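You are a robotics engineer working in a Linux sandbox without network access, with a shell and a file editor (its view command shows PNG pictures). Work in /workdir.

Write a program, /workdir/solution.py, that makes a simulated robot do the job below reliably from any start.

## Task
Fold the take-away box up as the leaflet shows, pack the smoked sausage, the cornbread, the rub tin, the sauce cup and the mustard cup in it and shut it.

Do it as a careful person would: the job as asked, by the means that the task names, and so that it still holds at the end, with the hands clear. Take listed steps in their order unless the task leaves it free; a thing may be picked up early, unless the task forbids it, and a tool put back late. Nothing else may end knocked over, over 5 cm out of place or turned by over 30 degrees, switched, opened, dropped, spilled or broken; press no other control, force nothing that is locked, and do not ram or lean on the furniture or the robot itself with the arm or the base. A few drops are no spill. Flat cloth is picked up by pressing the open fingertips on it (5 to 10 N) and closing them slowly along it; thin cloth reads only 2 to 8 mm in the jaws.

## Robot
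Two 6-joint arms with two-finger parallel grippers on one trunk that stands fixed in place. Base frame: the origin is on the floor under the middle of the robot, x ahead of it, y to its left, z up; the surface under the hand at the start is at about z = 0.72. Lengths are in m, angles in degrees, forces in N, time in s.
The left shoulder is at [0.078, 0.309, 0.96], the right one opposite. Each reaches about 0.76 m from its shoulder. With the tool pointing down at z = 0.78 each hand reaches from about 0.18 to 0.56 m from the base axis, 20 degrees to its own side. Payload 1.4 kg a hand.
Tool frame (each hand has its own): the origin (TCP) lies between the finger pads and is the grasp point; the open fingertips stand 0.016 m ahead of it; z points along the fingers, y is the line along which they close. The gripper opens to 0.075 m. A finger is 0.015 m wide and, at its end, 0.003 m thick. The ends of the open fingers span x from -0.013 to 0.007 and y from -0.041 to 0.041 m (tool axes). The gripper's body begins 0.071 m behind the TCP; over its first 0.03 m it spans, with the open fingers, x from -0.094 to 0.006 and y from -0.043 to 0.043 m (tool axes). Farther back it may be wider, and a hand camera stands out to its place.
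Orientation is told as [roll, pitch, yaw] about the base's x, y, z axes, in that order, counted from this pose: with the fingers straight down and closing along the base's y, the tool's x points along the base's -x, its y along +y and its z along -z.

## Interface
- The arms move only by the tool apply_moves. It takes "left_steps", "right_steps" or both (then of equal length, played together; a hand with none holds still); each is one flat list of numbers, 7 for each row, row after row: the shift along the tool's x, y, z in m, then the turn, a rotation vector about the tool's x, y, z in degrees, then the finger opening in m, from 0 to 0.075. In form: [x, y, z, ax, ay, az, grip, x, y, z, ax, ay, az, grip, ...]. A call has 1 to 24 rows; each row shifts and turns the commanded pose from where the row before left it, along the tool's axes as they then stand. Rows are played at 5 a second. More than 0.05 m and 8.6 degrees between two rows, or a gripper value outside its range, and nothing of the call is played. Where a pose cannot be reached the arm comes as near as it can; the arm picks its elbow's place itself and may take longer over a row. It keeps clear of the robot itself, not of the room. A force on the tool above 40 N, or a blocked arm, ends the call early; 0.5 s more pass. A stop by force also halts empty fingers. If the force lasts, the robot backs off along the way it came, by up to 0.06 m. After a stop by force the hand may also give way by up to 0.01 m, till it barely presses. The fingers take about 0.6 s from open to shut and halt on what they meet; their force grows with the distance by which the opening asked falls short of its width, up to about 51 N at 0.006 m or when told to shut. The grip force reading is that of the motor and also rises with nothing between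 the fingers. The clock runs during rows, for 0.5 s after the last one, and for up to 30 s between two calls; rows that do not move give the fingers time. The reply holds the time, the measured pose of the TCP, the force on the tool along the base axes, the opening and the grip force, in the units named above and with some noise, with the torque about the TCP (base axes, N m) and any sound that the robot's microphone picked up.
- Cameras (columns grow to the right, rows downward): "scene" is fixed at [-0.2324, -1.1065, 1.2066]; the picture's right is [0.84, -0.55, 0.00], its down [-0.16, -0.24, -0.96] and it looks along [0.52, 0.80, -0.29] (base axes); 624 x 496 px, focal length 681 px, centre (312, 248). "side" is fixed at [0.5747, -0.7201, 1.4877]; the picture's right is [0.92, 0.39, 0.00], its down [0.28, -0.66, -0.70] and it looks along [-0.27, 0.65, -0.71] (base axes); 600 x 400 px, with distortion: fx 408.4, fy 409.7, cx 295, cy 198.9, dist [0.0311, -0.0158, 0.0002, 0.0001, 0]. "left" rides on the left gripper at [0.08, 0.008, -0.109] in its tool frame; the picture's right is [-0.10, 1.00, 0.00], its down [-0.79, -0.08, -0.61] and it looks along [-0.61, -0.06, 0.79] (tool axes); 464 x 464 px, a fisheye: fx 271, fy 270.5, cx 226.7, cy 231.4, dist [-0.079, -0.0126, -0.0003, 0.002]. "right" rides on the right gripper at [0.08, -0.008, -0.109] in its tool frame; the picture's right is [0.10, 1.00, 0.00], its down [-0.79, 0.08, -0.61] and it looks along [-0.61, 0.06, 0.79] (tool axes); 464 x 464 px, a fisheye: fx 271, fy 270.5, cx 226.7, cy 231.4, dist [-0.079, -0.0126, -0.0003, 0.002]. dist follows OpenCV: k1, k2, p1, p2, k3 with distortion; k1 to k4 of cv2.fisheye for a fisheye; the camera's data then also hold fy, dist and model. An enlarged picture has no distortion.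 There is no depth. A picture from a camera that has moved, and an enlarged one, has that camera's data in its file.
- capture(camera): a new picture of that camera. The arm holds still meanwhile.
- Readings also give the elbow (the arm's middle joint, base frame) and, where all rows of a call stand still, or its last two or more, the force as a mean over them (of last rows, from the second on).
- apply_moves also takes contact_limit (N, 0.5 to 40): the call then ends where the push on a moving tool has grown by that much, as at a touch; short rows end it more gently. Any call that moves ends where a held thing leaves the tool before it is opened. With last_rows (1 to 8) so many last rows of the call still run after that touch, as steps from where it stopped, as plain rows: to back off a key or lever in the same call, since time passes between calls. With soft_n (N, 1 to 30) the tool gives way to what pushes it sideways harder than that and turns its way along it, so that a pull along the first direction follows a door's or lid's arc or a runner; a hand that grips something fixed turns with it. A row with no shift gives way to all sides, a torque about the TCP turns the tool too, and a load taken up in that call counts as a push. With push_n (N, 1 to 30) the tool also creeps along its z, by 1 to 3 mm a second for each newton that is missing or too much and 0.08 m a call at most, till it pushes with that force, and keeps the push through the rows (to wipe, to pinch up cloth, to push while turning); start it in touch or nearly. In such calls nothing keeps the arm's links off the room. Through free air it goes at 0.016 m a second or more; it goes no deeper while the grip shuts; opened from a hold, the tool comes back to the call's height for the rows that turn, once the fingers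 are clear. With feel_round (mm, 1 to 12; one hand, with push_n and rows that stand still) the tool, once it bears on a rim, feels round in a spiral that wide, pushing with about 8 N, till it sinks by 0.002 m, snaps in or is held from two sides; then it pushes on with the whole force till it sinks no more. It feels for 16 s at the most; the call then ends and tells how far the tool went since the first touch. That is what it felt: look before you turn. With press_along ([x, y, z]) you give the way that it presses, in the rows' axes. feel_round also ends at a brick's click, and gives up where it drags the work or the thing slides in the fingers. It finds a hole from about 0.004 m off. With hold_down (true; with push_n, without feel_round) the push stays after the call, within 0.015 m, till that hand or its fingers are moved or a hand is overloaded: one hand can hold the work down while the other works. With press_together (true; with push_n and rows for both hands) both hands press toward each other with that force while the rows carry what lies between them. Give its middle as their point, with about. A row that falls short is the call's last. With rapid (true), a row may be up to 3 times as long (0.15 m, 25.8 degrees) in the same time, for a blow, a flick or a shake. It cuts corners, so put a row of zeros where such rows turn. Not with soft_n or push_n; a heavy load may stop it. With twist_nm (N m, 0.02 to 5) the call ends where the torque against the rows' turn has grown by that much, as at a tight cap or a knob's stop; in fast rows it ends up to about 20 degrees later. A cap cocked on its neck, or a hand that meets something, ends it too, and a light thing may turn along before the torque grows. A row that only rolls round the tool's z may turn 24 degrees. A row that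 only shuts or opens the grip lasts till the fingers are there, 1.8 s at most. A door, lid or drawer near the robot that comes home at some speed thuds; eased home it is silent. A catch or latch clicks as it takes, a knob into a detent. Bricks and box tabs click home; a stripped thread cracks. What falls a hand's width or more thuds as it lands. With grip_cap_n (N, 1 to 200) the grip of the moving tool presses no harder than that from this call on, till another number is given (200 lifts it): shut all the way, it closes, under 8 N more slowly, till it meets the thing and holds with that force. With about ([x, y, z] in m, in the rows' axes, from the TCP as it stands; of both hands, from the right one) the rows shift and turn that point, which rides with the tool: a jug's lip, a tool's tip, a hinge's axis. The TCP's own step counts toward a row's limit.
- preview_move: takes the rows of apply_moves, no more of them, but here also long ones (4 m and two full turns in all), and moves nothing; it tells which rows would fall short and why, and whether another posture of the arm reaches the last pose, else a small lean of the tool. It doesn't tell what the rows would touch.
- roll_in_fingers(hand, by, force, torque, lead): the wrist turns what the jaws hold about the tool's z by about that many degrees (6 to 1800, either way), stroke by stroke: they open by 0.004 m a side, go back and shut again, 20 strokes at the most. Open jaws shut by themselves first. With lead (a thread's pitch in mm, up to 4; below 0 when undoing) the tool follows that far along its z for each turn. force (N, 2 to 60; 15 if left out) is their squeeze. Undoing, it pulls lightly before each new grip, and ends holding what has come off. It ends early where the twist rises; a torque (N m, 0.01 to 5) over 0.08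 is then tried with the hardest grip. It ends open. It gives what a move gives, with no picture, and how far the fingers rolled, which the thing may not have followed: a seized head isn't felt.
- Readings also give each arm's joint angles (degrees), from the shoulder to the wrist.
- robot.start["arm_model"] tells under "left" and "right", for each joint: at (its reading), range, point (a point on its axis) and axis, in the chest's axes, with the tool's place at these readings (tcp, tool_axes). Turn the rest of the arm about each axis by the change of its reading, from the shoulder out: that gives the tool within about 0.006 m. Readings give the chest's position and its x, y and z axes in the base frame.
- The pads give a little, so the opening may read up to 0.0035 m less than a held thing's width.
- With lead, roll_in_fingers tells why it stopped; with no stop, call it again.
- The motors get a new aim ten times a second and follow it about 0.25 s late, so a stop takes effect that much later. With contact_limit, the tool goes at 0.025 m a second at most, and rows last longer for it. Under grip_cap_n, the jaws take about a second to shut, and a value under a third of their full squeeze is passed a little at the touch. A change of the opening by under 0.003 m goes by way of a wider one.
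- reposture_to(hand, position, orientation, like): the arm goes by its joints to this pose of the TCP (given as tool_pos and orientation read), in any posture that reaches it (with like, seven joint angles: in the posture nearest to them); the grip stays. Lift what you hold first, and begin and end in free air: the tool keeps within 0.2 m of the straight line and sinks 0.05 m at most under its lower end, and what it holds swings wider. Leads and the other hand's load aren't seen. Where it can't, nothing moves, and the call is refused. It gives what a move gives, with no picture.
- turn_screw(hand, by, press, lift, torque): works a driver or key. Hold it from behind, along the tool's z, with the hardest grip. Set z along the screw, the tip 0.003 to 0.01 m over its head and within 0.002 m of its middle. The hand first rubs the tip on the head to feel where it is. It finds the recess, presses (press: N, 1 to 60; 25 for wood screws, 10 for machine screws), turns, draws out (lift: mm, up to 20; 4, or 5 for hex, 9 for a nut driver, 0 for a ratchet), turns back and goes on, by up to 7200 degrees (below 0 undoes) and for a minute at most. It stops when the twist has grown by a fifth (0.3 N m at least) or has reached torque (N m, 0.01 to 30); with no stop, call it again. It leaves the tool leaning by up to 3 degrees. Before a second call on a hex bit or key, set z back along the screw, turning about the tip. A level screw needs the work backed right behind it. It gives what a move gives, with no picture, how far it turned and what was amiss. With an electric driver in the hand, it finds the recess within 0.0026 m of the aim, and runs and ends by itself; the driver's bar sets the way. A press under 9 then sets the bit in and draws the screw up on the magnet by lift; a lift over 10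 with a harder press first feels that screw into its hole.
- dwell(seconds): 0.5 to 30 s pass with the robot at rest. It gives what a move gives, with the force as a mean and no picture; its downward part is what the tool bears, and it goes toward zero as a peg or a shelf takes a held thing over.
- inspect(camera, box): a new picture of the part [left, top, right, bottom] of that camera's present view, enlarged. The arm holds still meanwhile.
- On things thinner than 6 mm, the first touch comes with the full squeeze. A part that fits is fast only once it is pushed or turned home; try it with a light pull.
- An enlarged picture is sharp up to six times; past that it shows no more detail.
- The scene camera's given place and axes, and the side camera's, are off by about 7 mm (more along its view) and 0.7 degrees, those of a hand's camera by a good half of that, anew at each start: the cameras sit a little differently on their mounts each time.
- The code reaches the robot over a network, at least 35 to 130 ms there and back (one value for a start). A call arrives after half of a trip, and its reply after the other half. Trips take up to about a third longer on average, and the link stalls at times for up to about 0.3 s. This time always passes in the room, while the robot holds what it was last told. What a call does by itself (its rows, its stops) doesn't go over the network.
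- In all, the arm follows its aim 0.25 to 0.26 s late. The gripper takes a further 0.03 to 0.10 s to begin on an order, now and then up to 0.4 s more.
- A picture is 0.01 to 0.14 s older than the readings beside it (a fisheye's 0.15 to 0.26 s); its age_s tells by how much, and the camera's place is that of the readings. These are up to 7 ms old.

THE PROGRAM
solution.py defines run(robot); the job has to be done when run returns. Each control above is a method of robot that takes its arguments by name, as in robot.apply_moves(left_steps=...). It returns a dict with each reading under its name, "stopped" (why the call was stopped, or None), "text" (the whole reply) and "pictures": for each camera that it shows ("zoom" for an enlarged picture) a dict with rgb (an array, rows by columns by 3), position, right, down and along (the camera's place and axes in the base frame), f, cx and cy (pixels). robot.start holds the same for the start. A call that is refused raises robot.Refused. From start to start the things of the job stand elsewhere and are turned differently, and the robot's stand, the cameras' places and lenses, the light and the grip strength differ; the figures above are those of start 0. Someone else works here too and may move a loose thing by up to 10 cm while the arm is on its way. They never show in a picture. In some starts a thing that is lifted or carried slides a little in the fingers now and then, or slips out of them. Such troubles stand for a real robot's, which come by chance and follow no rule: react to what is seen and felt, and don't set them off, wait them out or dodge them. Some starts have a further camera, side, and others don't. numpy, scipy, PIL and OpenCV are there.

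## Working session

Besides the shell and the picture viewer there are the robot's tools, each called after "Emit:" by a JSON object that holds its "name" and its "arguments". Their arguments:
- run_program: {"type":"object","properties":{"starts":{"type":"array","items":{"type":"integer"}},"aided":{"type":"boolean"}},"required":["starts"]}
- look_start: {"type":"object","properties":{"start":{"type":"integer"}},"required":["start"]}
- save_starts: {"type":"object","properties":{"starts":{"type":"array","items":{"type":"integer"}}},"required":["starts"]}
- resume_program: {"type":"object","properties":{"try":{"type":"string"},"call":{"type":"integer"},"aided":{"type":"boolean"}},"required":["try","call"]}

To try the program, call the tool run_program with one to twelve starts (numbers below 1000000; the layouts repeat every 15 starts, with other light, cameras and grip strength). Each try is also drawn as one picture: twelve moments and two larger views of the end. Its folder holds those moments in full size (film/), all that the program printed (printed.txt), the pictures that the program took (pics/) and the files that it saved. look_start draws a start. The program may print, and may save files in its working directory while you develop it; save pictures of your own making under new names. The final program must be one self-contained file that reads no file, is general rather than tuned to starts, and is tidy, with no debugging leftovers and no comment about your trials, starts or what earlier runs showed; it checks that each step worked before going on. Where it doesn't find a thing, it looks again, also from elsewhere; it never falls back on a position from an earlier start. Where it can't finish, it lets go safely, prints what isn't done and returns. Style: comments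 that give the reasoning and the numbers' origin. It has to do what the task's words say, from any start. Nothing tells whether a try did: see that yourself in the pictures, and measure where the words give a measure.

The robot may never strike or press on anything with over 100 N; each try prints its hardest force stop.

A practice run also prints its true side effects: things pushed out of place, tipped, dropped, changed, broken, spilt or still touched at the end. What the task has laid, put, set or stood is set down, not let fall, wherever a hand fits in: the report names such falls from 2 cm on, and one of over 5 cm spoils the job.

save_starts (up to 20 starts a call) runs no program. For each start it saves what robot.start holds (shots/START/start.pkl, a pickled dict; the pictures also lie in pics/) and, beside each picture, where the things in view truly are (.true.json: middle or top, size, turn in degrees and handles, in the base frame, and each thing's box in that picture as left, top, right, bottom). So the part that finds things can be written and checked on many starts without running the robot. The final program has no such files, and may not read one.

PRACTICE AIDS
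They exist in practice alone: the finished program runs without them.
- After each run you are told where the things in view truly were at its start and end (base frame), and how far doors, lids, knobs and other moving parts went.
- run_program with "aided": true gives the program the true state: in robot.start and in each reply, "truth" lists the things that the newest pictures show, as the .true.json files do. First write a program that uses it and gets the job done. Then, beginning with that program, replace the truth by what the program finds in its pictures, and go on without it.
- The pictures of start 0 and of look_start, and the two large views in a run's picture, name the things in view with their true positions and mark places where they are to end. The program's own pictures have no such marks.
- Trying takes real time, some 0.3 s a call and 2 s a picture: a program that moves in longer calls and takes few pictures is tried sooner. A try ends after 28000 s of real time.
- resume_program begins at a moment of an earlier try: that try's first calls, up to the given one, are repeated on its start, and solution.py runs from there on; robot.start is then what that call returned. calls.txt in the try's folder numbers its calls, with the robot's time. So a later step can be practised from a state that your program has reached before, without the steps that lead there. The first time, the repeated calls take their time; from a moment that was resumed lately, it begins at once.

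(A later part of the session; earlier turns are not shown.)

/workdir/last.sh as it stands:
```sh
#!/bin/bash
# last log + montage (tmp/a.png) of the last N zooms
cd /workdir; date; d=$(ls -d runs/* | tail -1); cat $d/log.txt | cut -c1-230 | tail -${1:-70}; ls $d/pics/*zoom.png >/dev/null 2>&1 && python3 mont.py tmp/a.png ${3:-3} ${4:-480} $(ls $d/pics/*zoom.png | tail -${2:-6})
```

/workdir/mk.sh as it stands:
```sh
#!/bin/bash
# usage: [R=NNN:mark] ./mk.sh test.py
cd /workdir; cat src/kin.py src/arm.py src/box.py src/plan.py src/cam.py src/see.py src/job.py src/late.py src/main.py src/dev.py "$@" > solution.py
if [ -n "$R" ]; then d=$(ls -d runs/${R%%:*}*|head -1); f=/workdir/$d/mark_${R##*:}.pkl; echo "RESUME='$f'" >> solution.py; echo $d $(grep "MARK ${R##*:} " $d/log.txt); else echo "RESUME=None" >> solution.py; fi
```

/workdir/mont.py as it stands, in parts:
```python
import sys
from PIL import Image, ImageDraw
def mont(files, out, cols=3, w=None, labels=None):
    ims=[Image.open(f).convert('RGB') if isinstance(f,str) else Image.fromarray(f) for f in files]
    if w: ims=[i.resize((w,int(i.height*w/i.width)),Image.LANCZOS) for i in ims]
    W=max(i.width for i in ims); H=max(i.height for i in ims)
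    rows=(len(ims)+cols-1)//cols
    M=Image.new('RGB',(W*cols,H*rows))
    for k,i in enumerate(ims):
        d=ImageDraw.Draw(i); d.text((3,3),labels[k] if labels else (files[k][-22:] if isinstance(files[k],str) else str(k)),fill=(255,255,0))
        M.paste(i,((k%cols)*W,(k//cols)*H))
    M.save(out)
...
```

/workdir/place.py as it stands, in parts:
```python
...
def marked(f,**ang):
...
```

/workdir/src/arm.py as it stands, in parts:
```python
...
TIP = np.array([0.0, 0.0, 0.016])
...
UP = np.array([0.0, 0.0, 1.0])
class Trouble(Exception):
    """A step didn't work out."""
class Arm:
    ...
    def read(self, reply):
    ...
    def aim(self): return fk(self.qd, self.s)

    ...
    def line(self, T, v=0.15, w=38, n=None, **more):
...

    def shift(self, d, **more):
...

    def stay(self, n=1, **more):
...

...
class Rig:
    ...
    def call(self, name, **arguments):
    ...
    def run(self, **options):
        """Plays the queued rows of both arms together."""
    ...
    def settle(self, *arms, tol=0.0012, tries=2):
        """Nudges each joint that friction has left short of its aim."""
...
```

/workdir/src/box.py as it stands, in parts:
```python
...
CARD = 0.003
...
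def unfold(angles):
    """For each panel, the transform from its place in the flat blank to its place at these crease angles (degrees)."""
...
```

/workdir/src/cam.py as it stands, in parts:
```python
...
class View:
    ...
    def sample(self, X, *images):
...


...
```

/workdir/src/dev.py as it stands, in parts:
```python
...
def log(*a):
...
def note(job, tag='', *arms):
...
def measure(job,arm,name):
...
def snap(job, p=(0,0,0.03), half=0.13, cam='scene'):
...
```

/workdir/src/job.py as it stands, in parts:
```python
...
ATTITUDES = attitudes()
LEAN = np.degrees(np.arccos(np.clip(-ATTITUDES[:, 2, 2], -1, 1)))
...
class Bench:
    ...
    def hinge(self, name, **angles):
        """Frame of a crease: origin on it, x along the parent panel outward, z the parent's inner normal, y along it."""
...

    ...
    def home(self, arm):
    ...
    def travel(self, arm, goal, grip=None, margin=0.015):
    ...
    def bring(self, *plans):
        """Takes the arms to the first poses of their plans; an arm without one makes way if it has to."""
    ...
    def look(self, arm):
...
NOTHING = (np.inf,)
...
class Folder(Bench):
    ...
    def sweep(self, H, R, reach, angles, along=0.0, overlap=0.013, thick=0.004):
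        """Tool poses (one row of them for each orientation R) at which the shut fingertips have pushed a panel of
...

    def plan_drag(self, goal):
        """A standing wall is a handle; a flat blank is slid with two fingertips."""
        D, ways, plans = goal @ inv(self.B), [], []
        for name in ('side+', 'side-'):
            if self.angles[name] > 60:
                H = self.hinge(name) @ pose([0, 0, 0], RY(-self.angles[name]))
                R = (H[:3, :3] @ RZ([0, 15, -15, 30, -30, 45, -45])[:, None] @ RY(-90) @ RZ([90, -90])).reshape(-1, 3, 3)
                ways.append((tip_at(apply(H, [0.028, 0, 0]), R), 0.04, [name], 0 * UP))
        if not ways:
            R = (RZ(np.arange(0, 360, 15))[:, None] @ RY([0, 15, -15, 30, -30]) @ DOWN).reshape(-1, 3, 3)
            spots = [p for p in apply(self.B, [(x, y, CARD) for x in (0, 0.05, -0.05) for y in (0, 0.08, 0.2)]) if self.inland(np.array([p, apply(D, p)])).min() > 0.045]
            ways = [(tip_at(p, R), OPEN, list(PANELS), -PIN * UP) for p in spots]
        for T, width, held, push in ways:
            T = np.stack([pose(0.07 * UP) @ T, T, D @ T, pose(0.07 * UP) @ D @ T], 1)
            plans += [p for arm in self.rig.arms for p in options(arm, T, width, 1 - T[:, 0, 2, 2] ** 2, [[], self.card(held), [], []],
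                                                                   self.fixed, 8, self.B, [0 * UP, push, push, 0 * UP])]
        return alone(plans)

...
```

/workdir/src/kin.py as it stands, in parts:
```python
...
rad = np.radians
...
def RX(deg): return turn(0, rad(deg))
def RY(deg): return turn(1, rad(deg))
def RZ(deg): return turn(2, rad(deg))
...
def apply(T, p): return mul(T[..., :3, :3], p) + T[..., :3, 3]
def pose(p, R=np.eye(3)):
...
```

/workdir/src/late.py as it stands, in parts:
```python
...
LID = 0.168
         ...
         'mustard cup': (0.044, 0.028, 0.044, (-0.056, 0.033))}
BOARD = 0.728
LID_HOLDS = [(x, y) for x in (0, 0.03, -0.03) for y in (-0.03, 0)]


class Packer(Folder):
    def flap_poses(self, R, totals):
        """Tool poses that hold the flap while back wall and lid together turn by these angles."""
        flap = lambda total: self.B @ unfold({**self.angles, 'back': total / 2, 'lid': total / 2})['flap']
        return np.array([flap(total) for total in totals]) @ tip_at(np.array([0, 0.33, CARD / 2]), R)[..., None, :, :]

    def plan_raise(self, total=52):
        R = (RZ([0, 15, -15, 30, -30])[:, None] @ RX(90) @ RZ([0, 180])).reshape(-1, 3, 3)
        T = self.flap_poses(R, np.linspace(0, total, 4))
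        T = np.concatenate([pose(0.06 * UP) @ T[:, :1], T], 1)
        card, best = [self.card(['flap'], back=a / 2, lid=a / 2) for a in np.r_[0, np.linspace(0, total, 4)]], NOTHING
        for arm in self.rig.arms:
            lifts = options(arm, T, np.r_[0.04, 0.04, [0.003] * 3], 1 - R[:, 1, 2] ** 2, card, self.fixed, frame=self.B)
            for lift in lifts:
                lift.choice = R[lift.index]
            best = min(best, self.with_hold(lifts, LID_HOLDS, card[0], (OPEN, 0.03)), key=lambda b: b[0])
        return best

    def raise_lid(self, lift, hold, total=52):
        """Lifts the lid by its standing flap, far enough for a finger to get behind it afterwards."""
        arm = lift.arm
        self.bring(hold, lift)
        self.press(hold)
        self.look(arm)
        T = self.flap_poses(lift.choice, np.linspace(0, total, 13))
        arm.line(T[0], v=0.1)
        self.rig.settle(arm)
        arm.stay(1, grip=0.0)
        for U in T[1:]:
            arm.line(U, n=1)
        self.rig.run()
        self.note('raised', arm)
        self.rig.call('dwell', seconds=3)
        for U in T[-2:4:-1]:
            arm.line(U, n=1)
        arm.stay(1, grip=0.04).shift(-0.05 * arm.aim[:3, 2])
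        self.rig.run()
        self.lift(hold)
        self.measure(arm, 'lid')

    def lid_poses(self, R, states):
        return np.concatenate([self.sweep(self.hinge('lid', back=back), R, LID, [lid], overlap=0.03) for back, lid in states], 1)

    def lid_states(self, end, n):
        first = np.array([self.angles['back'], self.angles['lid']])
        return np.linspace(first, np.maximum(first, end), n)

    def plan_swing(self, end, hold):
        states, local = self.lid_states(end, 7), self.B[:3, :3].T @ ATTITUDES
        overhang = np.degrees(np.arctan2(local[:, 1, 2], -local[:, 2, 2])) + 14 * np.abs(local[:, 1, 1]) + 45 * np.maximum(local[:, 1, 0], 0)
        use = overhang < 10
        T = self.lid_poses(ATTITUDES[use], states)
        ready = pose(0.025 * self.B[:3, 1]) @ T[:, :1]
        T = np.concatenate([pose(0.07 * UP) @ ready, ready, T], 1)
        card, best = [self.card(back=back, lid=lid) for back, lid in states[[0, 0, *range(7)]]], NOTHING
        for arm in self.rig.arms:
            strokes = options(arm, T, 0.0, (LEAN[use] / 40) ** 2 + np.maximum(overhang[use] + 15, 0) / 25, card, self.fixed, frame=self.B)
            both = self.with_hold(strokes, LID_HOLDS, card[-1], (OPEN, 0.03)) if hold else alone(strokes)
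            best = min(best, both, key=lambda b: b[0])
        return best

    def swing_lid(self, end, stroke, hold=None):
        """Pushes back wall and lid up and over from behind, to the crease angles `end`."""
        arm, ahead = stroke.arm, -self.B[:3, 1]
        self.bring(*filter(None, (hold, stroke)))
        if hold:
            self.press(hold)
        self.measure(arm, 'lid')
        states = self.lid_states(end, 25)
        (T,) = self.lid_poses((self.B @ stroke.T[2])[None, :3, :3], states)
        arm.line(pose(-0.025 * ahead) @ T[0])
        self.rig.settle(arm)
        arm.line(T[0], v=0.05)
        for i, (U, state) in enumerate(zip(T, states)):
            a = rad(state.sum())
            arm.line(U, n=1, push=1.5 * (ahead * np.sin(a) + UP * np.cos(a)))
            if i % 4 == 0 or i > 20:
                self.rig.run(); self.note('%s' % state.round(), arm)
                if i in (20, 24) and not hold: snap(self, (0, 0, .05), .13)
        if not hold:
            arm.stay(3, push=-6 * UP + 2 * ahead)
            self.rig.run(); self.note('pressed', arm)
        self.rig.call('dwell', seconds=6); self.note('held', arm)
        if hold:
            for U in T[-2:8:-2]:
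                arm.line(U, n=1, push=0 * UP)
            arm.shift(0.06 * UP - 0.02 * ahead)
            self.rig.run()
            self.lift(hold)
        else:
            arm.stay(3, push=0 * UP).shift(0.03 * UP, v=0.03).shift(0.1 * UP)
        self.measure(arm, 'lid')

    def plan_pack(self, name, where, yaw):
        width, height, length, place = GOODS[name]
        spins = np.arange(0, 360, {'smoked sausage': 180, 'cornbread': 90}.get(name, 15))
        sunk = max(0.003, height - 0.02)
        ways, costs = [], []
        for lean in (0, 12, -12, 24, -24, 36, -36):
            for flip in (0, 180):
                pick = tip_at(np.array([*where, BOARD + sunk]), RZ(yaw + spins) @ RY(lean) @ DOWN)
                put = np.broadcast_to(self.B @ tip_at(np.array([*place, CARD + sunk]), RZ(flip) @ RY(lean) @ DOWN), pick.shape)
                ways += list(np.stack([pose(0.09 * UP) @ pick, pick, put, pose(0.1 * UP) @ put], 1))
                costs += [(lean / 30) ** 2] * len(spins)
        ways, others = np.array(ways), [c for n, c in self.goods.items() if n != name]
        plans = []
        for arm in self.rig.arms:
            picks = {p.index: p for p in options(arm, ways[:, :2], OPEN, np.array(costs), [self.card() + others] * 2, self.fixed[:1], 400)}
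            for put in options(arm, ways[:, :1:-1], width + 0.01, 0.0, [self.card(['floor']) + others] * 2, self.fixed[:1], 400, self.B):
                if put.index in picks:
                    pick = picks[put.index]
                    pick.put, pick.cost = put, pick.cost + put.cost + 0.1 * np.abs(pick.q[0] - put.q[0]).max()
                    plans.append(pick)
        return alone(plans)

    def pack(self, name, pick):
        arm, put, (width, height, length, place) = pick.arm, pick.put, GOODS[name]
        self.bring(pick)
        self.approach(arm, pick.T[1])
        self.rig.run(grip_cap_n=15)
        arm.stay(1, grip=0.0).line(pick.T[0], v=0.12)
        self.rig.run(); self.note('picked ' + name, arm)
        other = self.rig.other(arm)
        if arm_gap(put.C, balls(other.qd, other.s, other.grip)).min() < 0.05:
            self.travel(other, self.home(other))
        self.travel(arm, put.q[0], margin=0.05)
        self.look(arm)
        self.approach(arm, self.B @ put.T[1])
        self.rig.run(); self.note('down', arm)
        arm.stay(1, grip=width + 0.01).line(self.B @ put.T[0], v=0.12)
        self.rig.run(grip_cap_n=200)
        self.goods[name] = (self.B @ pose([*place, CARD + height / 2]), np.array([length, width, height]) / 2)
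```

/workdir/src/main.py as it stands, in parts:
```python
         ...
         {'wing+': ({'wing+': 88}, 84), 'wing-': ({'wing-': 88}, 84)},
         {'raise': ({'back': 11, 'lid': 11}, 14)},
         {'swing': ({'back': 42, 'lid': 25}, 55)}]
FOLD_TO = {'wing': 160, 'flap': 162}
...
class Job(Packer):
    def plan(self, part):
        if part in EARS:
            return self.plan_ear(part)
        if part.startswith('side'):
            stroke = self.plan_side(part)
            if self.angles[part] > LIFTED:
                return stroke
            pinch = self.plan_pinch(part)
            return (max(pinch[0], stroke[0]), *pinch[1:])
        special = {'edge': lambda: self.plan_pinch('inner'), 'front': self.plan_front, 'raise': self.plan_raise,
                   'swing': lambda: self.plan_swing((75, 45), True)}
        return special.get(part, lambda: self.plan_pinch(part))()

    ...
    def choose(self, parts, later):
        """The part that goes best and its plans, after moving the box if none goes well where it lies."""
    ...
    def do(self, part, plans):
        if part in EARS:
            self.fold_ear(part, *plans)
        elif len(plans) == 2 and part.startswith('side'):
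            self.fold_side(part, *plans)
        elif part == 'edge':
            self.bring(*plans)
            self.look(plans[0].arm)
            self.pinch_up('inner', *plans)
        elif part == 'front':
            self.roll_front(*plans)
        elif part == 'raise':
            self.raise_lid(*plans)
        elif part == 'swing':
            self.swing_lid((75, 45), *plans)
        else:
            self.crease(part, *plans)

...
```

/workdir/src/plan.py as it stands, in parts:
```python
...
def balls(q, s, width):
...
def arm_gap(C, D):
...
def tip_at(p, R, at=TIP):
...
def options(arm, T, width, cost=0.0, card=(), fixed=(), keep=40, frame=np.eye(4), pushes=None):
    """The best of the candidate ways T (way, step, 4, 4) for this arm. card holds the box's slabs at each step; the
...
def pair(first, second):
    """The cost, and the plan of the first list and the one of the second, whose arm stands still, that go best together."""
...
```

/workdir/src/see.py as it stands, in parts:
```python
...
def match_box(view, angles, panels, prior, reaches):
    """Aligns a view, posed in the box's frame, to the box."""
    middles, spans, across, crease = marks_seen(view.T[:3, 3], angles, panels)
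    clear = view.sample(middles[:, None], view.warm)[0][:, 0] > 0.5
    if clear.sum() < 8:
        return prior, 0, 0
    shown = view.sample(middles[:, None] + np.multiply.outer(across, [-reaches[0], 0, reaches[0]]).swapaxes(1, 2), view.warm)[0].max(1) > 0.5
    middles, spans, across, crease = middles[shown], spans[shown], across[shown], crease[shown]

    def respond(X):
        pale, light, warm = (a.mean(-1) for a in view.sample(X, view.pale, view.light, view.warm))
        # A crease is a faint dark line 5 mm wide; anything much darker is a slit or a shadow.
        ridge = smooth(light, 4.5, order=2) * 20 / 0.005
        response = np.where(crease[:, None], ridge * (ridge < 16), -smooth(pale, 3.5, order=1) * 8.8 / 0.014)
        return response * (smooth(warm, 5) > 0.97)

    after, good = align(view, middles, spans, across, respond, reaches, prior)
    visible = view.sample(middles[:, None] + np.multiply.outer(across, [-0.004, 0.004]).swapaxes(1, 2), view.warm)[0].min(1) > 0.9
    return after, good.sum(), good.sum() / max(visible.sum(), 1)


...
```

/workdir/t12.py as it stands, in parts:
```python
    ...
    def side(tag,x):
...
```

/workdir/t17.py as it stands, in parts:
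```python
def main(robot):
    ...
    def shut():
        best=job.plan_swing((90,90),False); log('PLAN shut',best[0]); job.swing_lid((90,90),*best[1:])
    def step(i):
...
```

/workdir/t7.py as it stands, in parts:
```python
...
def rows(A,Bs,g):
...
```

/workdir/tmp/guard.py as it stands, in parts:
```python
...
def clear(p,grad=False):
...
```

```bash
cd /workdir; ./last.sh 140 8 4 400 | grep -v "^    \|^  File\|^  look\|^  cheat" | cut -c1-180
```

```text
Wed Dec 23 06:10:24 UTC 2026
309 t659 rolled to 67 w54 r -27,329,33/-26,292,5 e 3,-2,-1 F 0,1,15 w47 g3 | flap=69 | dB 0,-2 0
312 t663 measure flap | flap=33 | dB 1,-4 0
313 t666 pinned d24 w65 r -23,347,1/-23,283,4 e 7,-3,0 F -1,-0,21 w64 g2 | flap=34 | dB -0,2 0
314 t668 rolled to 90 w46 r -25,313,27/-24,282,5 e 6,-6,-2 F 2,-1,18 w38 g0 | flap=102 
315 t670 closed to 147 w13 r -23,293,9 e 7,2,0 F -0,-0,16 w11 g3 | flap=139 
318 t674 measure flap | flap=69 
319 t677 pinned d45 w69 r -20,329,2/-20,260,4 e 10,-5,1 F -1,-0,19 w69 g0 |  
320 t680 rolled to 105 w53 r -22,295,32/-20,259,6 e 9,-10,-1 F 3,-2,17 w45 g0 | flap=120 
321 t682 closed to 162 w15 r -21,277,14/-20,265,5 e 10,-1,0 F 0,-2,17 w15 g0 | flap=162 
322 t688 held r -21,276,14/-20,264,5 e 10,-1,0 F 1,-0,17 w15 g0 |  
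325 t691 measure flap | flap=94 | dB -0,2 1
MARK s5 325
PLAN wing- 1.8 ['r']
332 t702 closed r -143,273,1/-79,273,4 e 0,1,-0 F -0,-1,5 w64 g3 |  
333 t708 shut P21-23 lean12 r -142,272,-1/-78,272,1 e 1,-1,-3 F -2,-3,24 w64 g12 | wing-=1 
334 t711 rolled r -127,272,28/-83,271,3 e 2,-1,-3 F -4,1,7 w51 g1 | wing-=39 
338 t715 measure wing- | wing-=17 
342 t721 pinned d20 w64 r -142,269,1/-79,269,2 e -2,-3,-1 F 1,-3,16 w63 g0 |  
343 t724 rolled to 67 w54 r -118,270,32/-80,269,3 e -0,-2,-3 F -5,-2,10 w48 g0 | wing-=26 
346 t728 measure wing- |  | dB 2,-1 -1
349 t733 pinned d22 w65 r -139,270,1/-76,270,2 e -1,-2,-1 F 0,-3,17 w63 g0 |  
350 t736 rolled to 79 w50 r -110,271,29/-77,269,4 e 2,-2,-3 F -4,0,8 w41 g2 | wing-=50 | dB 4,-0 -2
353 t739 measure wing- | wing-=30 
357 t745 pinned d24 w65 r -136,272,1/-73,272,2 e 1,0,-1 F 0,-2,16 w63 g0 | wing-=29 
358 t748 rolled to 86 w48 r -109,272,28/-75,272,3 e 1,-0,-3 F -3,-1,11 w42 g1 | wing-=86 
361 t751 measure wing- | wing-=40 
362 t755 pinned d29 w66 r -129,270,-0/-64,270,2 e 5,-2,-2 F 0,-1,16 w65 g0 |  
363 t757 rolled to 101 w42 r -94,271,23/-65,271,3 e 6,-1,-4 F -0,-2,15 w35 g0 | wing-=107 
364 t759 closed to 153 w13 r -80,271,11/-70,271,3 e -1,-1,-2 F -1,-2,12 w12 g4 | wing-=138 
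365 t765 held r -81,270,11/-70,270,3 e -2,-2,-2 F -3,-1,12 w14 g2 | wing-=132 
368 t769 measure wing- | wing-=75 | dB 2,-2 -1
369 t772 pinned d44 w64 r -112,270,1/-49,270,3 e 5,-2,-1 F 1,-3,17 w63 g0 |  
370 t774 rolled to 111 w47 r -79,267,26/-47,268,4 e 9,-4,-3 F 2,-3,18 w39 g0 | wing-=129 
371 t776 closed to 160 w16 r -66,270,14/-53,269,3 e 0,-2,-1 F 1,-2,17 w17 g0 | wing-=160 
372 t781 held r -66,270,13/-53,270,3 e 0,-2,-1 F 0,-2,15 w17 g0 | top=81 
375 t785 measure wing- | wing-=94 
PLAN wing+ 255.5 ['r']
PLACE 0.5 [0.489 0.092] 152.0
384 t811 slid l 9,-123,31 e 2,-0,-1 F -1,0,-2 w2 g51 | backE+=82 back=-1 | dB -92,-89 -16 z3 t1
PLAN wing+ 0.5 ['r']
395 t828 closed r 81,214,6/147,215,4 e 2,3,2 F 2,1,10 w66 g7 | back=-0 | dB 2,1 -1
396 t834 shut P26-26 lean-12 r 84,218,3/149,219,2 e 3,4,-2 F 2,-4,25 w65 g12 |  
397 t837 rolled r 81,217,3/122,217,25 e -9,2,-7 F -4,0,28 w47 g0 | wing+=8 
401 t841 measure wing+ |  
404 t846 closed r 83,214,6/146,214,4 e 3,2,3 F 1,-1,10 w64 g1 |  
405 t852 shut P26-26 lean-12 r 89,219,3/149,219,2 e 4,5,-3 F -1,-3,24 w60 g11 |  | dB 2,1 0
406 t855 rolled r 88,218,4/134,217,29 e -0,4,-5 F -1,0,28 w53 g8 | wing+=49 
411 t862 measure wing+ | wing+=21 
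415 t868 pinned d21 w64 r 78,214,5/140,215,3 e 1,2,2 F 2,-2,21 w63 g0 |  
416 t870 rolled to 72 w52 r 78,216,5/117,215,34 e 0,4,-1 F 1,1,16 w48 g4 | wing+=73 
419 t874 measure wing+ | wing+=34 
420 t877 pinned d26 w65 r 69,221,5/133,221,3 e -3,9,1 F -0,-2,19 w64 g0 |  
421 t880 rolled to 95 w43 r 70,221,4/99,220,25 e -4,9,-3 F -0,2,16 w36 g0 | wing+=106 
422 t881 closed to 149 w13 r 76,221,4/86,220,12 e 4,8,-0 F -1,-0,15 w13 g4 | wing+=134 
423 t887 held r 76,221,4/87,221,12 e 5,9,-1 F 2,1,17 w13 g2 | wing+=131 
426 t891 measure wing+ | wing+=75 
427 t894 pinned d44 w64 r 52,219,5/114,219,3 e -2,7,1 F -1,-1,18 w62 g0 |  
428 t896 rolled to 111 w46 r 50,221,4/82,220,27 e -6,9,-3 F -0,2,16 w39 g0 | wing+=125 | dB 1,-2 0
429 t898 closed to 160 w16 r 55,221,3/69,221,14 e 3,9,-1 F -1,0,16 w18 g0 | wing+=156 
430 t904 held r 56,221,3/69,221,13 e 3,9,-2 F -0,1,18 w16 g0 | wing+=158 
433 t907 measure wing+ | wing+=92 
MARK s6 434
PLAN raise 57.9 ['l', 'r']
PLACE 0.6 [0.437 0.065] -162.0
443 t936 slid l 92,123,31 e -1,-0,-0 F 3,-1,1 w2 g51 |  | dB 20,46 47
PLAN raise 0.6 ['r', 'l']
STOP stopped in row 2 (left hand): the force on the tool passed its limit at 40 N (the readings are from after the stop); the commanded pose is now the measured one [('right', arra
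TROUBLE a move fell short: stopped in row 2 (left hand): the force on the tool passed its limit at 40 N (the readings are from after the stop); the commanded pose is now the measur
462 t960 measure floor |  
463 t960 measure floor |  
PLAN raise 0.4 ['r', 'l']
473 t974 raised r 0,221,164 e 0,-2,-4 F 2,2,-1 w2 g51 | flap=90 lid=44 side-=89 
478 t983 measure lid | flap=93 lid=16 
MARK s7 478
PLAN swing 3.0 ['r', 'l']
485 t994 measure lid |  
489 t999 [ 0. 16.] r 2,299,14 e 2,-2,-2 F -3,3,-2 w0 g37 | lid=17 
490 t1001 [12. 21.] r 1,274,74 e 1,-4,1 F -4,2,-1 w0 g37 | lid=31 
491 t1002 [25. 25.] r 1,235,121 e 1,-5,-2 F -3,2,-1 w0 g37 | lid=44 
492 t1003 [38. 30.] r 2,186,152 e 2,-5,-6 F -4,2,0 w0 g37 | lid=64 
493 t1005 [50. 35.] r 3,138,173 e 3,-5,-6 F -5,2,1 w0 g37 | lid=83 
494 t1006 [62. 40.] r 4,82,180 e 4,-8,-5 F -5,-0,-0 w0 g37 | backE-=73 backE+=84 
495 t1007 [66. 41.] r 4,70,179 e 4,-7,-5 F -3,0,1 w0 g38 | backE-=72 
496 t1008 [69. 43.] r 5,58,177 e 5,-6,-5 F -1,1,1 w0 g37 |  
497 t1008 [72. 44.] r 5,44,177 e 5,-7,-2 F -1,-0,0 w0 g37 |  
498 t1009 [75. 45.] r 6,33,174 e 6,-5,-1 F 1,1,-0 w0 g37 |  
499 t1016 held r 6,31,173 e 6,-7,-2 F 1,0,1 w0 g37 |  
503 t1022 measure lid | lid=33 
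PLAN swing 2.7 ['r', 'l']
510 t1031 measure lid |  
514 t1036 [ 0. 33.] r 2,283,60 e 2,-2,-2 F -3,2,-0 w0 g37 | lid=35 
515 t1037 [12. 35.] r 3,252,103 e 3,-4,-2 F -0,1,-1 w0 g37 | lid=49 
516 t1038 [25. 37.] r 2,212,137 e 2,-6,-4 F -1,-0,-2 w0 g37 | lid=62 
517 t1040 [38. 39.] r 2,166,162 e 2,-6,-4 F -1,1,-2 w0 g37 | lid=76 
518 t1041 [50. 41.] r 3,124,173 e 3,-4,-7 F -1,1,-2 w0 g37 | lid=91 
519 t1043 [62. 43.] r 3,75,186 e 3,-9,3 F 3,-0,-0 w0 g37 |  
520 t1043 [66. 44.] r 4,66,186 e 4,-7,3 F 4,1,0 w0 g38 |  
521 t1044 [69. 44.] r 3,52,183 e 3,-9,2 F 3,0,-0 w0 g37 |  
522 t1045 [72. 44.] r -0,43,184 e -0,-7,5 F 3,1,-0 w0 g37 |  
523 t1046 [75. 45.] r 4,32,176 e 4,-7,0 F 3,2,-1 w0 g37 |  
524 t1052 held r 3,31,176 e 3,-9,0 F 3,0,-0 w0 g37 |  
e "solution.py", line 856, in use
ValueError: cannot reshape array of size 0 into shape (0,newaxis,2)
```

```bash
cd /workdir; grep -v "^  look" runs/055_start20/log.txt | head -32 | cut -c1-180;  grep -c cheat runs/055_start20/log.txt; python3 mont.py tmp/a.png 3 520 $(ls runs/055_start20/pics/*zoom.png | tail -4) $(ls runs/055_start20/film/*.png | tail -2)
```

```text
PLAN front 1.9 ['l', 'r']
262 t587 measure inner |  
266 t592 ready l 3,-208,3 e 3,0,-2 F -0,0,1 w0 g38 r -7,52,5/18,67,6 e 6,-1,3 F 0,1,20 w29 g0 |  
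267 t593 [18. 27. 22. 38.  4. -5.] [0.  4.  0.3] l -1,-171,57 e -1,-5,1 F 1,-5,0 w0 g38 | inner=22 top=26 front=14 
268 t594 [45. 42. 22. 33.  3. 12.] [-0.   3.1 -0.7] l -2,-122,76/-2,-149,70 e -2,-1,-2 F 0,-3,-0 w28 g0 | inner=26 top=57 front=29 
269 t595 [80. 44. 22. 28.  4. 25.] [-0.   3.6 -1.7] l -2,-66,80/-2,-117,67 e -2,8,3 F 2,-2,2 w53 g0 | inner=22 front=70 frontE+=87 frontE-=85 side+=86 
270 t597 [90. 60. 24. 26.  6. 60.] [-0.   3.  -5.2] l -1,-46,64/-1,-110,46 e -1,13,-0 F -0,-1,6 w66 g1 | top=64 inner=25 front=82 frontE+=89 frontE-=96 
271 t598 [90. 85. 28. 26.  7. 95.] [ 0.  -0.6 -7. ] l -0,-44,48/-0,-110,29 e -0,14,-2 F -1,2,6 w68 g2 | top=78 inner=30 frontE-=89 side+=88 
272 t599 [ 90.  90.  48.  32.   7. 125.] [ 0.  -4.  -5.7] l 1,-52,32/1,-108,23 e 1,7,-2 F 1,3,4 w56 g2 | inner=53 front=85 side+=90 
273 t600 [ 90.  90.  68.  42.   7. 135.] [ 0.  -4.9 -4.9] l 3,-66,13/3,-109,12 e 3,-2,-4 F 0,3,4 w42 g1 | front=89 inner=70 top=92 frontE+=90 
274 t602 closing l 2,-68,13/2,-90,13 e 2,6,2 F 3,-1,3 w22 g14 | inner=71 | dB 1,-3 0
276 t604 cap 20 roll 4 push 0 l 1,-74,14/1,-90,13 e 1,3,2 F -0,1,0 w16 g18 | inner=93 top=77 
277 t605 cap 20 roll 0 push 0 l 1,-74,15/1,-90,14 e 1,3,3 F 2,-2,2 w16 g18 |  
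278 t607 cap 20 roll 0 push 10 l 3,-74,12/3,-89,11 e 3,4,1 F 3,-1,14 w16 g17 | inner=94 
279 t608 cap 8 roll 0 push 14 l 3,-73,11/3,-89,11 e 3,4,0 F 0,-1,18 w16 g11 | top=76 
280 t610 cap 40 roll 5 push 0 l 2,-85,13 e 2,1,2 F -3,4,2 w10 g38 | inner=109 top=70 
281 t611 cap 40 roll -4 push 0 l 1,-85,14 e 1,0,3 F 3,-3,0 w9 g36 | inner=107 front=90 top=74 frontE-=90 
282 t613 cap 40 roll 5 push 0 l 1,-86,13 e 1,-0,2 F -3,6,2 w10 g34 | inner=109 top=71 
283 t615 cap 15 roll 0 push 20 l 4,-86,1 e 4,-0,-10 F -1,1,19 w9 g14 | inner=98 top=82  heard: click, click
285 t618 held l 4,-85,0 e 4,0,-11 F 0,-1,18 w9 g13 |  
289 t623 measure inner | front=90 side-=90 
MARK s4 290
PLAN flap 0.9 ['r']
297 t634 closed r -24,358,2/-25,293,4 e 5,0,0 F 1,2,11 w65 g4 |  | dB -1,3 0
298 t640 shut P26-26 lean-12 r -19,359,-0/-20,295,2 e 5,2,-3 F -2,2,23 w64 g11 |  
299 t643 rolled r -24,343,32/-24,293,4 e 1,-4,-1 F 1,-3,29 w57 g8 | flap=44 
304 t651 measure flap | flap=18 | dB 0,-2 0
308 t657 pinned d19 w64 r -27,354,1/-28,290,3 e 3,-1,0 F -1,-1,22 w64 g4 | flap=17 
309 t659 rolled to 67 w54 r -27,329,33/-26,292,5 e 3,-2,-1 F 0,1,15 w47 g3 | flap=69 | dB 0,-2 0
312 t663 measure flap | flap=33 | dB 1,-4 0
313 t666 pinned d24 w65 r -23,347,1/-23,283,4 e 7,-3,0 F -1,-0,21 w64 g2 | flap=34 | dB -0,2 0
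314 t668 rolled to 90 w46 r -25,313,27/-24,282,5 e 6,-6,-2 F 2,-1,18 w38 g0 | flap=102 
2
```

View /workdir/tmp/a.png

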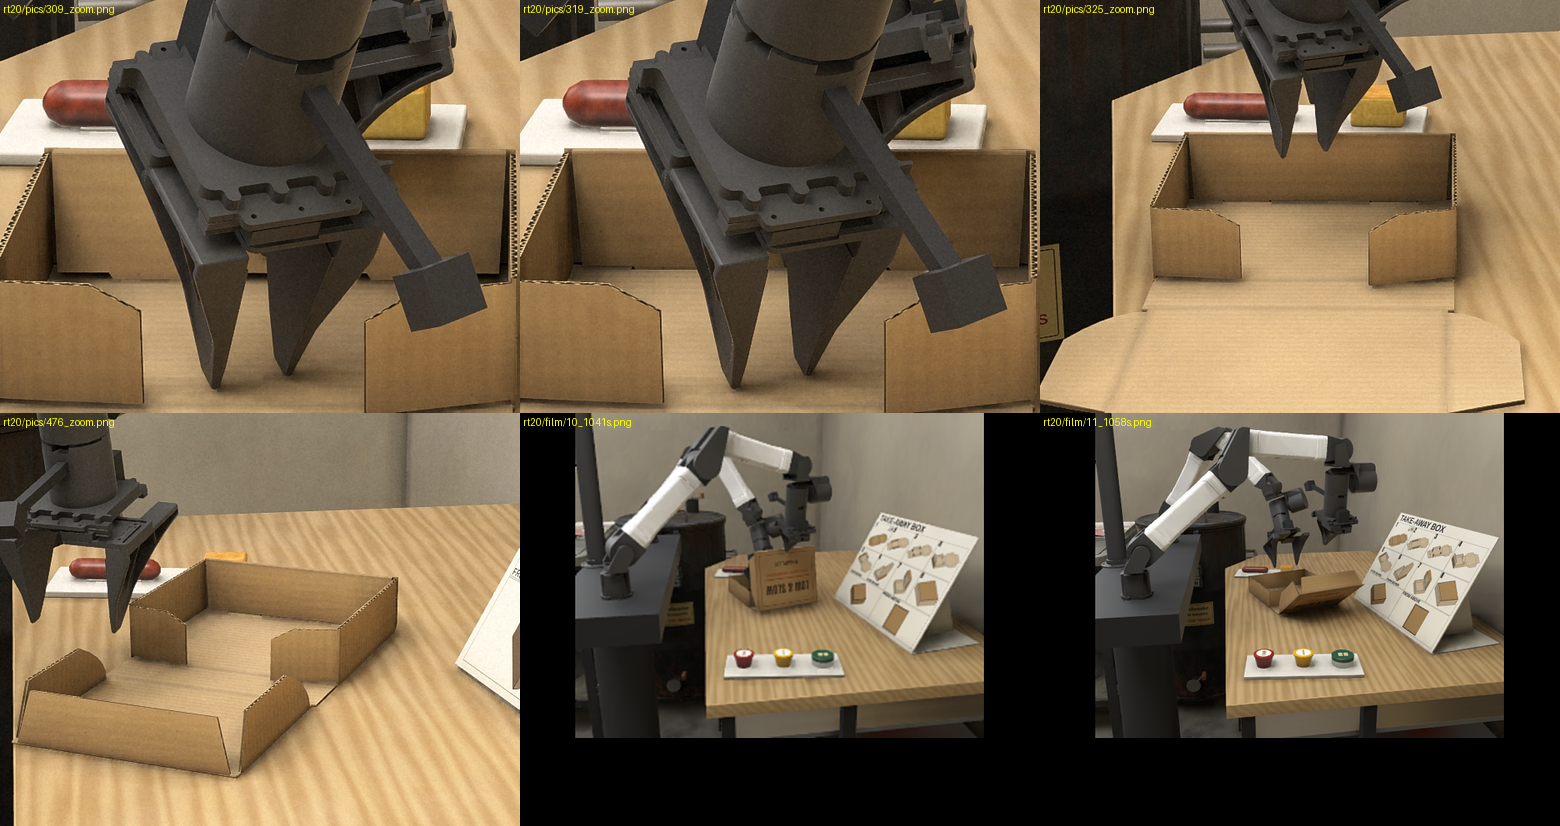

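```bash
cd /workdir; python3 - <<'E'
s=open('src/late.py').read()
a=s.index('LID_HOLDS ='); b=s.index('    def plan_pack(')
s=s[:a]+'''

class Packer(Folder):
    def with_grip(self, plans, card):
        """The best of these plans together with a way for the other hand to hold the box by a side wall."""
        if not plans:
            return NOTHING
        other, grips = self.rig.other(plans[0].arm), []
        for name in ('side+', 'side-'):
            for y in (0.01, -0.02, -0.045):
                T = self.wall_grips(name, y)
                T = np.stack([T @ pose([0, 0, -0.06]), T], 1)
                grips += options(other, T, 0.03, 1 - T[:, 0, 2, 2] ** 2 + 10 * (0.01 - y), [card(name)] * 2, self.fixed, 14, self.B)
        return pair(plans, grips)

    def take_hold(self, hold):
        self.look(hold.arm)
        hold.arm.line(self.B @ hold.T[1], v=0.1)
        self.rig.settle(hold.arm)
        hold.arm.stay(1, grip=0.0).stay(2, push=-7 * UP, at=TIP)
        self.rig.run()
        self.note('hold', hold.arm)
        if not 0.001 < hold.arm.width < 0.006:
            raise Trouble('the %s hand has missed the side wall' % hold.arm.side)

    def let_go(self, hold):
        hold.arm.stay(2, push=0 * UP).stay(1, grip=0.02).line(self.B @ hold.T[0])
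        self.rig.run()

    def flap_poses(self, R, backs):
        """Tool poses that hold the flap while back wall and lid turn up together by these angles."""
        flap = np.array([self.B @ unfold({**self.angles, 'back': back})['flap'] for back in backs])
        return flap @ tip_at(np.array([0, 0.33, CARD / 2]), R)[..., None, :, :]

    def plan_raise(self, end=48):
        R = (RZ([0, 15, -15, 30, -30, 45, -45])[:, None] @ RX(90) @ RZ([0, 180])).reshape(-1, 3, 3)
        backs = np.linspace(self.angles['back'], end, 4)
        T = self.flap_poses(R, backs)
        T = np.concatenate([T[:, :1] @ pose([0, 0, -0.06]), T], 1)
        card, best = [self.card(['flap'], back=a) for a in backs[[0, *range(4)]]], NOTHING
        for arm in self.rig.arms:
            lifts = options(arm, T, np.r_[0.04, 0.04, [0.003] * 3], 1 - R[:, 1, 2] ** 2, card, self.fixed, frame=self.B)
            for lift in lifts:
                lift.choice = R[lift.index]
            best = min(best, self.with_grip(lifts, lambda name: self.card([name], back=end)), key=lambda b: b[0])
        return best

    def raise_lid(self, lift, hold, end=48):
        """Lifts the lid by its standing flap, far enough for a finger to get behind it afterwards. The back wall's
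        crease has to give first, or it stays the stiffer of the two."""
        arm = lift.arm
        self.bring(hold, lift)
        self.take_hold(hold)
        self.look(arm)
        T = self.flap_poses(lift.choice, np.linspace(self.angles['back'], end, 13))
        arm.line(T[0], v=0.1)
        self.rig.settle(arm)
        arm.stay(1, grip=0.0)
        for U in T[1:]:
            arm.line(U, n=1)
        self.rig.run()
        snap(self, (0, .1, .05), .2); self.note('raised', arm, hold.arm)
        self.rig.call('dwell', seconds=3)
        for U in T[-2:5:-1]:
            arm.line(U, n=1)
        arm.stay(1, grip=0.04).shift(-0.05 * arm.aim[:3, 2])
        self.rig.run()
        self.let_go(hold)
        self.measure(arm, 'lid')

    def lid_poses(self, R, states):
        return np.concatenate([self.sweep(self.hinge('lid', back=back), R, LID, [lid], overlap=0.035) for back, lid in states], 1)

    def lid_states(self, end, n):
        """Back wall and lid on the way to a total of `end` degrees: the back wall goes first, till it meets the sides."""
        back, lid = self.angles['back'], self.angles['lid']
        totals = np.linspace(back + lid, end, n)
        backs = np.minimum(back + 0.75 * (totals - totals[0]), 90)
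        return np.c_[backs, totals - backs]

    def plan_swing(self, end):
        states, local = self.lid_states(end, 7), self.B[:3, :3].T @ ATTITUDES
        overhang = np.degrees(np.arctan2(local[:, 1, 2], -local[:, 2, 2])) + 14 * np.abs(local[:, 1, 1]) + 45 * np.maximum(local[:, 1, 0], 0)
        use = (overhang < 10) & (np.arange(len(overhang)) % (1 + 2 * self.rough) == 0)
        T = self.lid_poses(ATTITUDES[use], states)
        ready = pose(0.025 * self.B[:3, 1]) @ T[:, :1]
        T = np.concatenate([pose(0.07 * UP) @ ready, ready, T], 1)
        card, best = [self.card(back=back, lid=lid) for back, lid in states[[0, 0, *range(7)]]], NOTHING
        for arm in self.rig.arms:
            strokes = options(arm, T, 0.0, (LEAN[use] / 40) ** 2 + np.maximum(overhang[use] + 15, 0) / 25, card, self.fixed, frame=self.B)
            for stroke in strokes:
                stroke.all, stroke.C = stroke.C, stroke.C[:2 + (states.sum(1) < HELD + 12).sum()]
            best = min(best, self.with_grip(strokes, lambda name: self.card([name], back=90, lid=HELD - 90)), key=lambda b: b[0])
        return best

    def swing_lid(self, end, stroke, hold):
        """Pushes back wall and lid up and over from behind, till their creases make `end` degrees together."""
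        arm, ahead = stroke.arm, -self.B[:3, 1]
        self.bring(hold, stroke)
        self.take_hold(hold)
        self.measure(arm, 'lid')
        states = self.lid_states(end, int((end - self.angles['back'] - self.angles['lid']) / 4))
        totals, (T,) = states.sum(1), self.lid_poses((self.B @ stroke.T[2])[None, :3, :3], states)
        arm.line(pose(-0.025 * ahead) @ T[0])
        self.rig.settle(arm)
        arm.line(T[0], v=0.05)

        def push(rows):
            for i in rows:
                a = rad(totals[i])
                arm.line(T[i], n=1, push=1.2 * (ahead * np.sin(a) + UP * np.cos(a)), at=TIP)
                if i == rows[-1] or (totals[i] > 150 and i % 2):
                    snap(self, (0, 0, .07), .16); self.note('%s' % states[i].round(), arm)
            self.rig.run()

        push(np.flatnonzero(totals <= HELD + 0.1))
        if end > HELD:
            self.let_go(hold)
            if arm_gap(stroke.all, balls(hold.arm.qd, hold.arm.s, hold.arm.grip)).min() < 0.04:
                self.travel(hold.arm, self.home(hold.arm))
            push(np.flatnonzero(totals > HELD + 0.1))
            arm.stay(3, push=-6 * UP + 1 * ahead)
            snap(self, (0, 0, .05), .13); self.note('pressed', arm)
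            self.rig.call('dwell', seconds=10); self.note('held', arm)
            arm.stay(3, push=0 * UP).shift(0.03 * UP, v=0.03)
            snap(self, (0, 0, .05), .13); self.note('eased', arm)
            arm.shift(0.1 * UP, v=0.06)
        else:
            self.rig.call('dwell', seconds=6)
            for U in T[totals > 55][-2::-2]:
                arm.line(U, n=1, push=0 * UP)
            arm.shift(0.06 * UP - 0.02 * ahead)
            self.rig.run()
            self.let_go(hold)
        snap(self, (0, 0, .05), .2)
        self.measure(arm, 'lid')

'''+s[b:]
s=s.replace("BOARD = 0.728\n","BOARD = 0.728\nHELD = 115\n")
open('src/late.py','w').write(s)
s=open('src/job.py').read()
s=s.replace('''    def plan_drag(self, goal):''','''    def wall_grips(self, name, y=0.0):
        """Tool poses that grip a standing side wall from above, 18 mm deep, leaning along it."""
        H = self.hinge(name) @ pose([0, 0, 0], RY(-self.angles[name]))
        R = (H[:3, :3] @ RZ([0, 15, -15, 30, -30, 45, -45])[:, None] @ RY(-90) @ RZ([90, -90])).reshape(-1, 3, 3)
        return tip_at(apply(H, [0.033, 0, 0]) + y * self.B[:3, 1], R)

    def plan_drag(self, goal):''')
s=s.replace('''                H = self.hinge(name) @ pose([0, 0, 0], RY(-self.angles[name]))
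                R = (H[:3, :3] @ RZ([0, 15, -15, 30, -30, 45, -45])[:, None] @ RY(-90) @ RZ([90, -90])).reshape(-1, 3, 3)
                ways.append((tip_at(apply(H, [0.028, 0, 0]), R), 0.04, [name], 0 * UP))''','''                ways.append((self.wall_grips(name), 0.04, [name], 0 * UP))''')
open('src/job.py','w').write(s)
s=open('src/main.py').read()
s=s.replace("""{'raise': ({'back': 11, 'lid': 11}, 14)},
         {'swing': ({'back': 42, 'lid': 25}, 55)}]""","""{'raise': ({'back': 22, 'lid': 0}, 14)},
         {'swing': ({'back': 48, 'lid': 10}, 45)}]""")
s=s.replace("self.plan_swing((75, 45), True)","self.plan_swing(HELD), 'shut': lambda: self.plan_swing(180)").replace("self.swing_lid((75, 45), *plans)","self.swing_lid(HELD, *plans)")
open('src/main.py','w').write(s)
s=open('src/see.py').read()
s=s.replace("    clear = view.sample(middles[:, None], view.warm)[0][:, 0] > 0.5\n    if clear.sum() < 8:","    if len(middles) < 8 or (view.sample(middles[:, None], view.warm)[0] > 0.5).sum() < 8:")
open('src/see.py','w').write(s)
s=open('t17.py').read()
s=s.replace("best=job.plan_swing((90,90),False); log('PLAN shut',best[0]); job.swing_lid((90,90),*best[1:])","job.swing_lid(180,*job.choose(['shut'],[])[1])")
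open('t17.py','w').write(s)
E
R=055_start20:s6 ./mk.sh t17.py; cat place.py; cat > tmp/p11.py <<'E'
import sys; sys.path.insert(0,'/workdir')
from place import *
j=marked('/workdir/runs/055_start20/mark_s6.pkl')
for x,y,yaw in ((.489,.092,152),(.437,.065,198),(.40,.05,180),(.42,0.08,165),(.38,.08,200)):
    j.B=pose([x,y,.72],RZ(yaw)); o=[]
    for part,st in (('raise',dict(back=0,lid=0)),('swing',dict(back=22,lid=0)),('shut',dict(back=48,lid=10))):
        j.angles.update(st); t=time.time(); b=j.plan(part); o.append('%s %.1f %s %.1fs'%(part,b[0],[(p.arm.side[0],round(p.cost,1)) for p in b[1:]],time.time()-t))
    print(x,y,yaw,*o)
E
python3 tmp/p11.py
```

```text
runs/055_start20 MARK s6 434
# cost of plans vs. box placement (no obstacles). usage: from place import *
import os,pickle,time,sys,numpy as np
_st=pickle.load(open('/workdir/runs/037_start22/survey.pkl','rb'))[0]
os.chdir('/tmp'); _n=__name__; exec(open('/workdir/solution.py').read()); log=print
class _R: start=_st; Refused=KeyError
def make(x,y,yaw,**ang):
    j=Job(_R); j.B=pose([x,y,.72],RZ(yaw)); j.bare=np.ones(GRID.shape[:2]); j.angles.update(ang); j.goods={}
    for a in j.rig.arms: a.qd=j.home(a)
    return j
def why(j,p,card=None):
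    a=p.arm; C=p.C[:len(p.q)]; T=fk(p.q,a.s)
    return '%s c%.1f room%.0f body%.0f tab%.0f z%s x%s'%(a.side[0],p.cost,np.degrees(ik(T,a.s)[1].min()),body_gap(C).min()*1e3,(C[...,2]-RADII-TABLE)[:,4:].min()*1e3,T[-1,:3,2].round(1),T[-1,:3,0].round(1))
SIDES={'side+':90,'side-':90}
EARS_={**SIDES,**{e+s:82 for e in('front ear','back ear') for s in'+-'}}
FRONT={**EARS_,'front':90,'top':90,'inner':90,'front ear+':90,'front ear-':90}
ALL={**FRONT,'flap':95,'wing+':82,'wing-':82}
def marked(f,**ang):
    global RESUME; RESUME=f; j=restore(_R)[0]; j.angles.update(ang); return j
0.489 0.092 152 raise 43.4 [('l', np.float64(2.5)), ('r', np.float64(18.4))] 0.0s swing 32.3 [('r', np.float64(14.4)), ('l', np.float64(17.6))] 0.2s shut 20.8 [('r', np.float64(2.9)), ('l', np.float64(17.6))] 0.2s
0.437 0.065 198 raise 0.5 [('r', np.float64(0.1)), ('l', np.float64(0.3))] 0.0s swing 10.3 [('r', np.float64(8.0)), ('l', np.float64(2.0))] 0.1s shut 5.6 [('r', np.float64(3.3)), ('l', np.float64(2.0))] 0.1s
0.4 0.05 180 raise 0.7 [('r', np.float64(0.2)), ('l', np.float64(0.3))] 0.0s swing 11.0 [('r', np.float64(8.7)), ('l', np.float64(2.1))] 0.2s shut 5.5 [('r', np.float64(3.2)), ('l', np.float64(2.1))] 0.1s
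0.42 0.08 165 raise 54.4 [('r', np.float64(53.9)), ('l', np.float64(0.3))] 0.0s swing 14.4 [('r', np.float64(11.6)), ('l', np.float64(2.4))] 0.2s shut 5.9 [('r', np.float64(3.2)), ('l', np.float64(2.4))] 0.2s
0.38 0.08 200 raise 0.5 [('r', np.float64(0.1)), ('l', np.float64(0.3))] 0.0s swing 10.5 [('r', np.float64(7.5)), ('l', np.float64(2.8))] 0.1s shut 6.2 [('r', np.float64(3.2)), ('l', np.float64(2.8))] 0.1s
```

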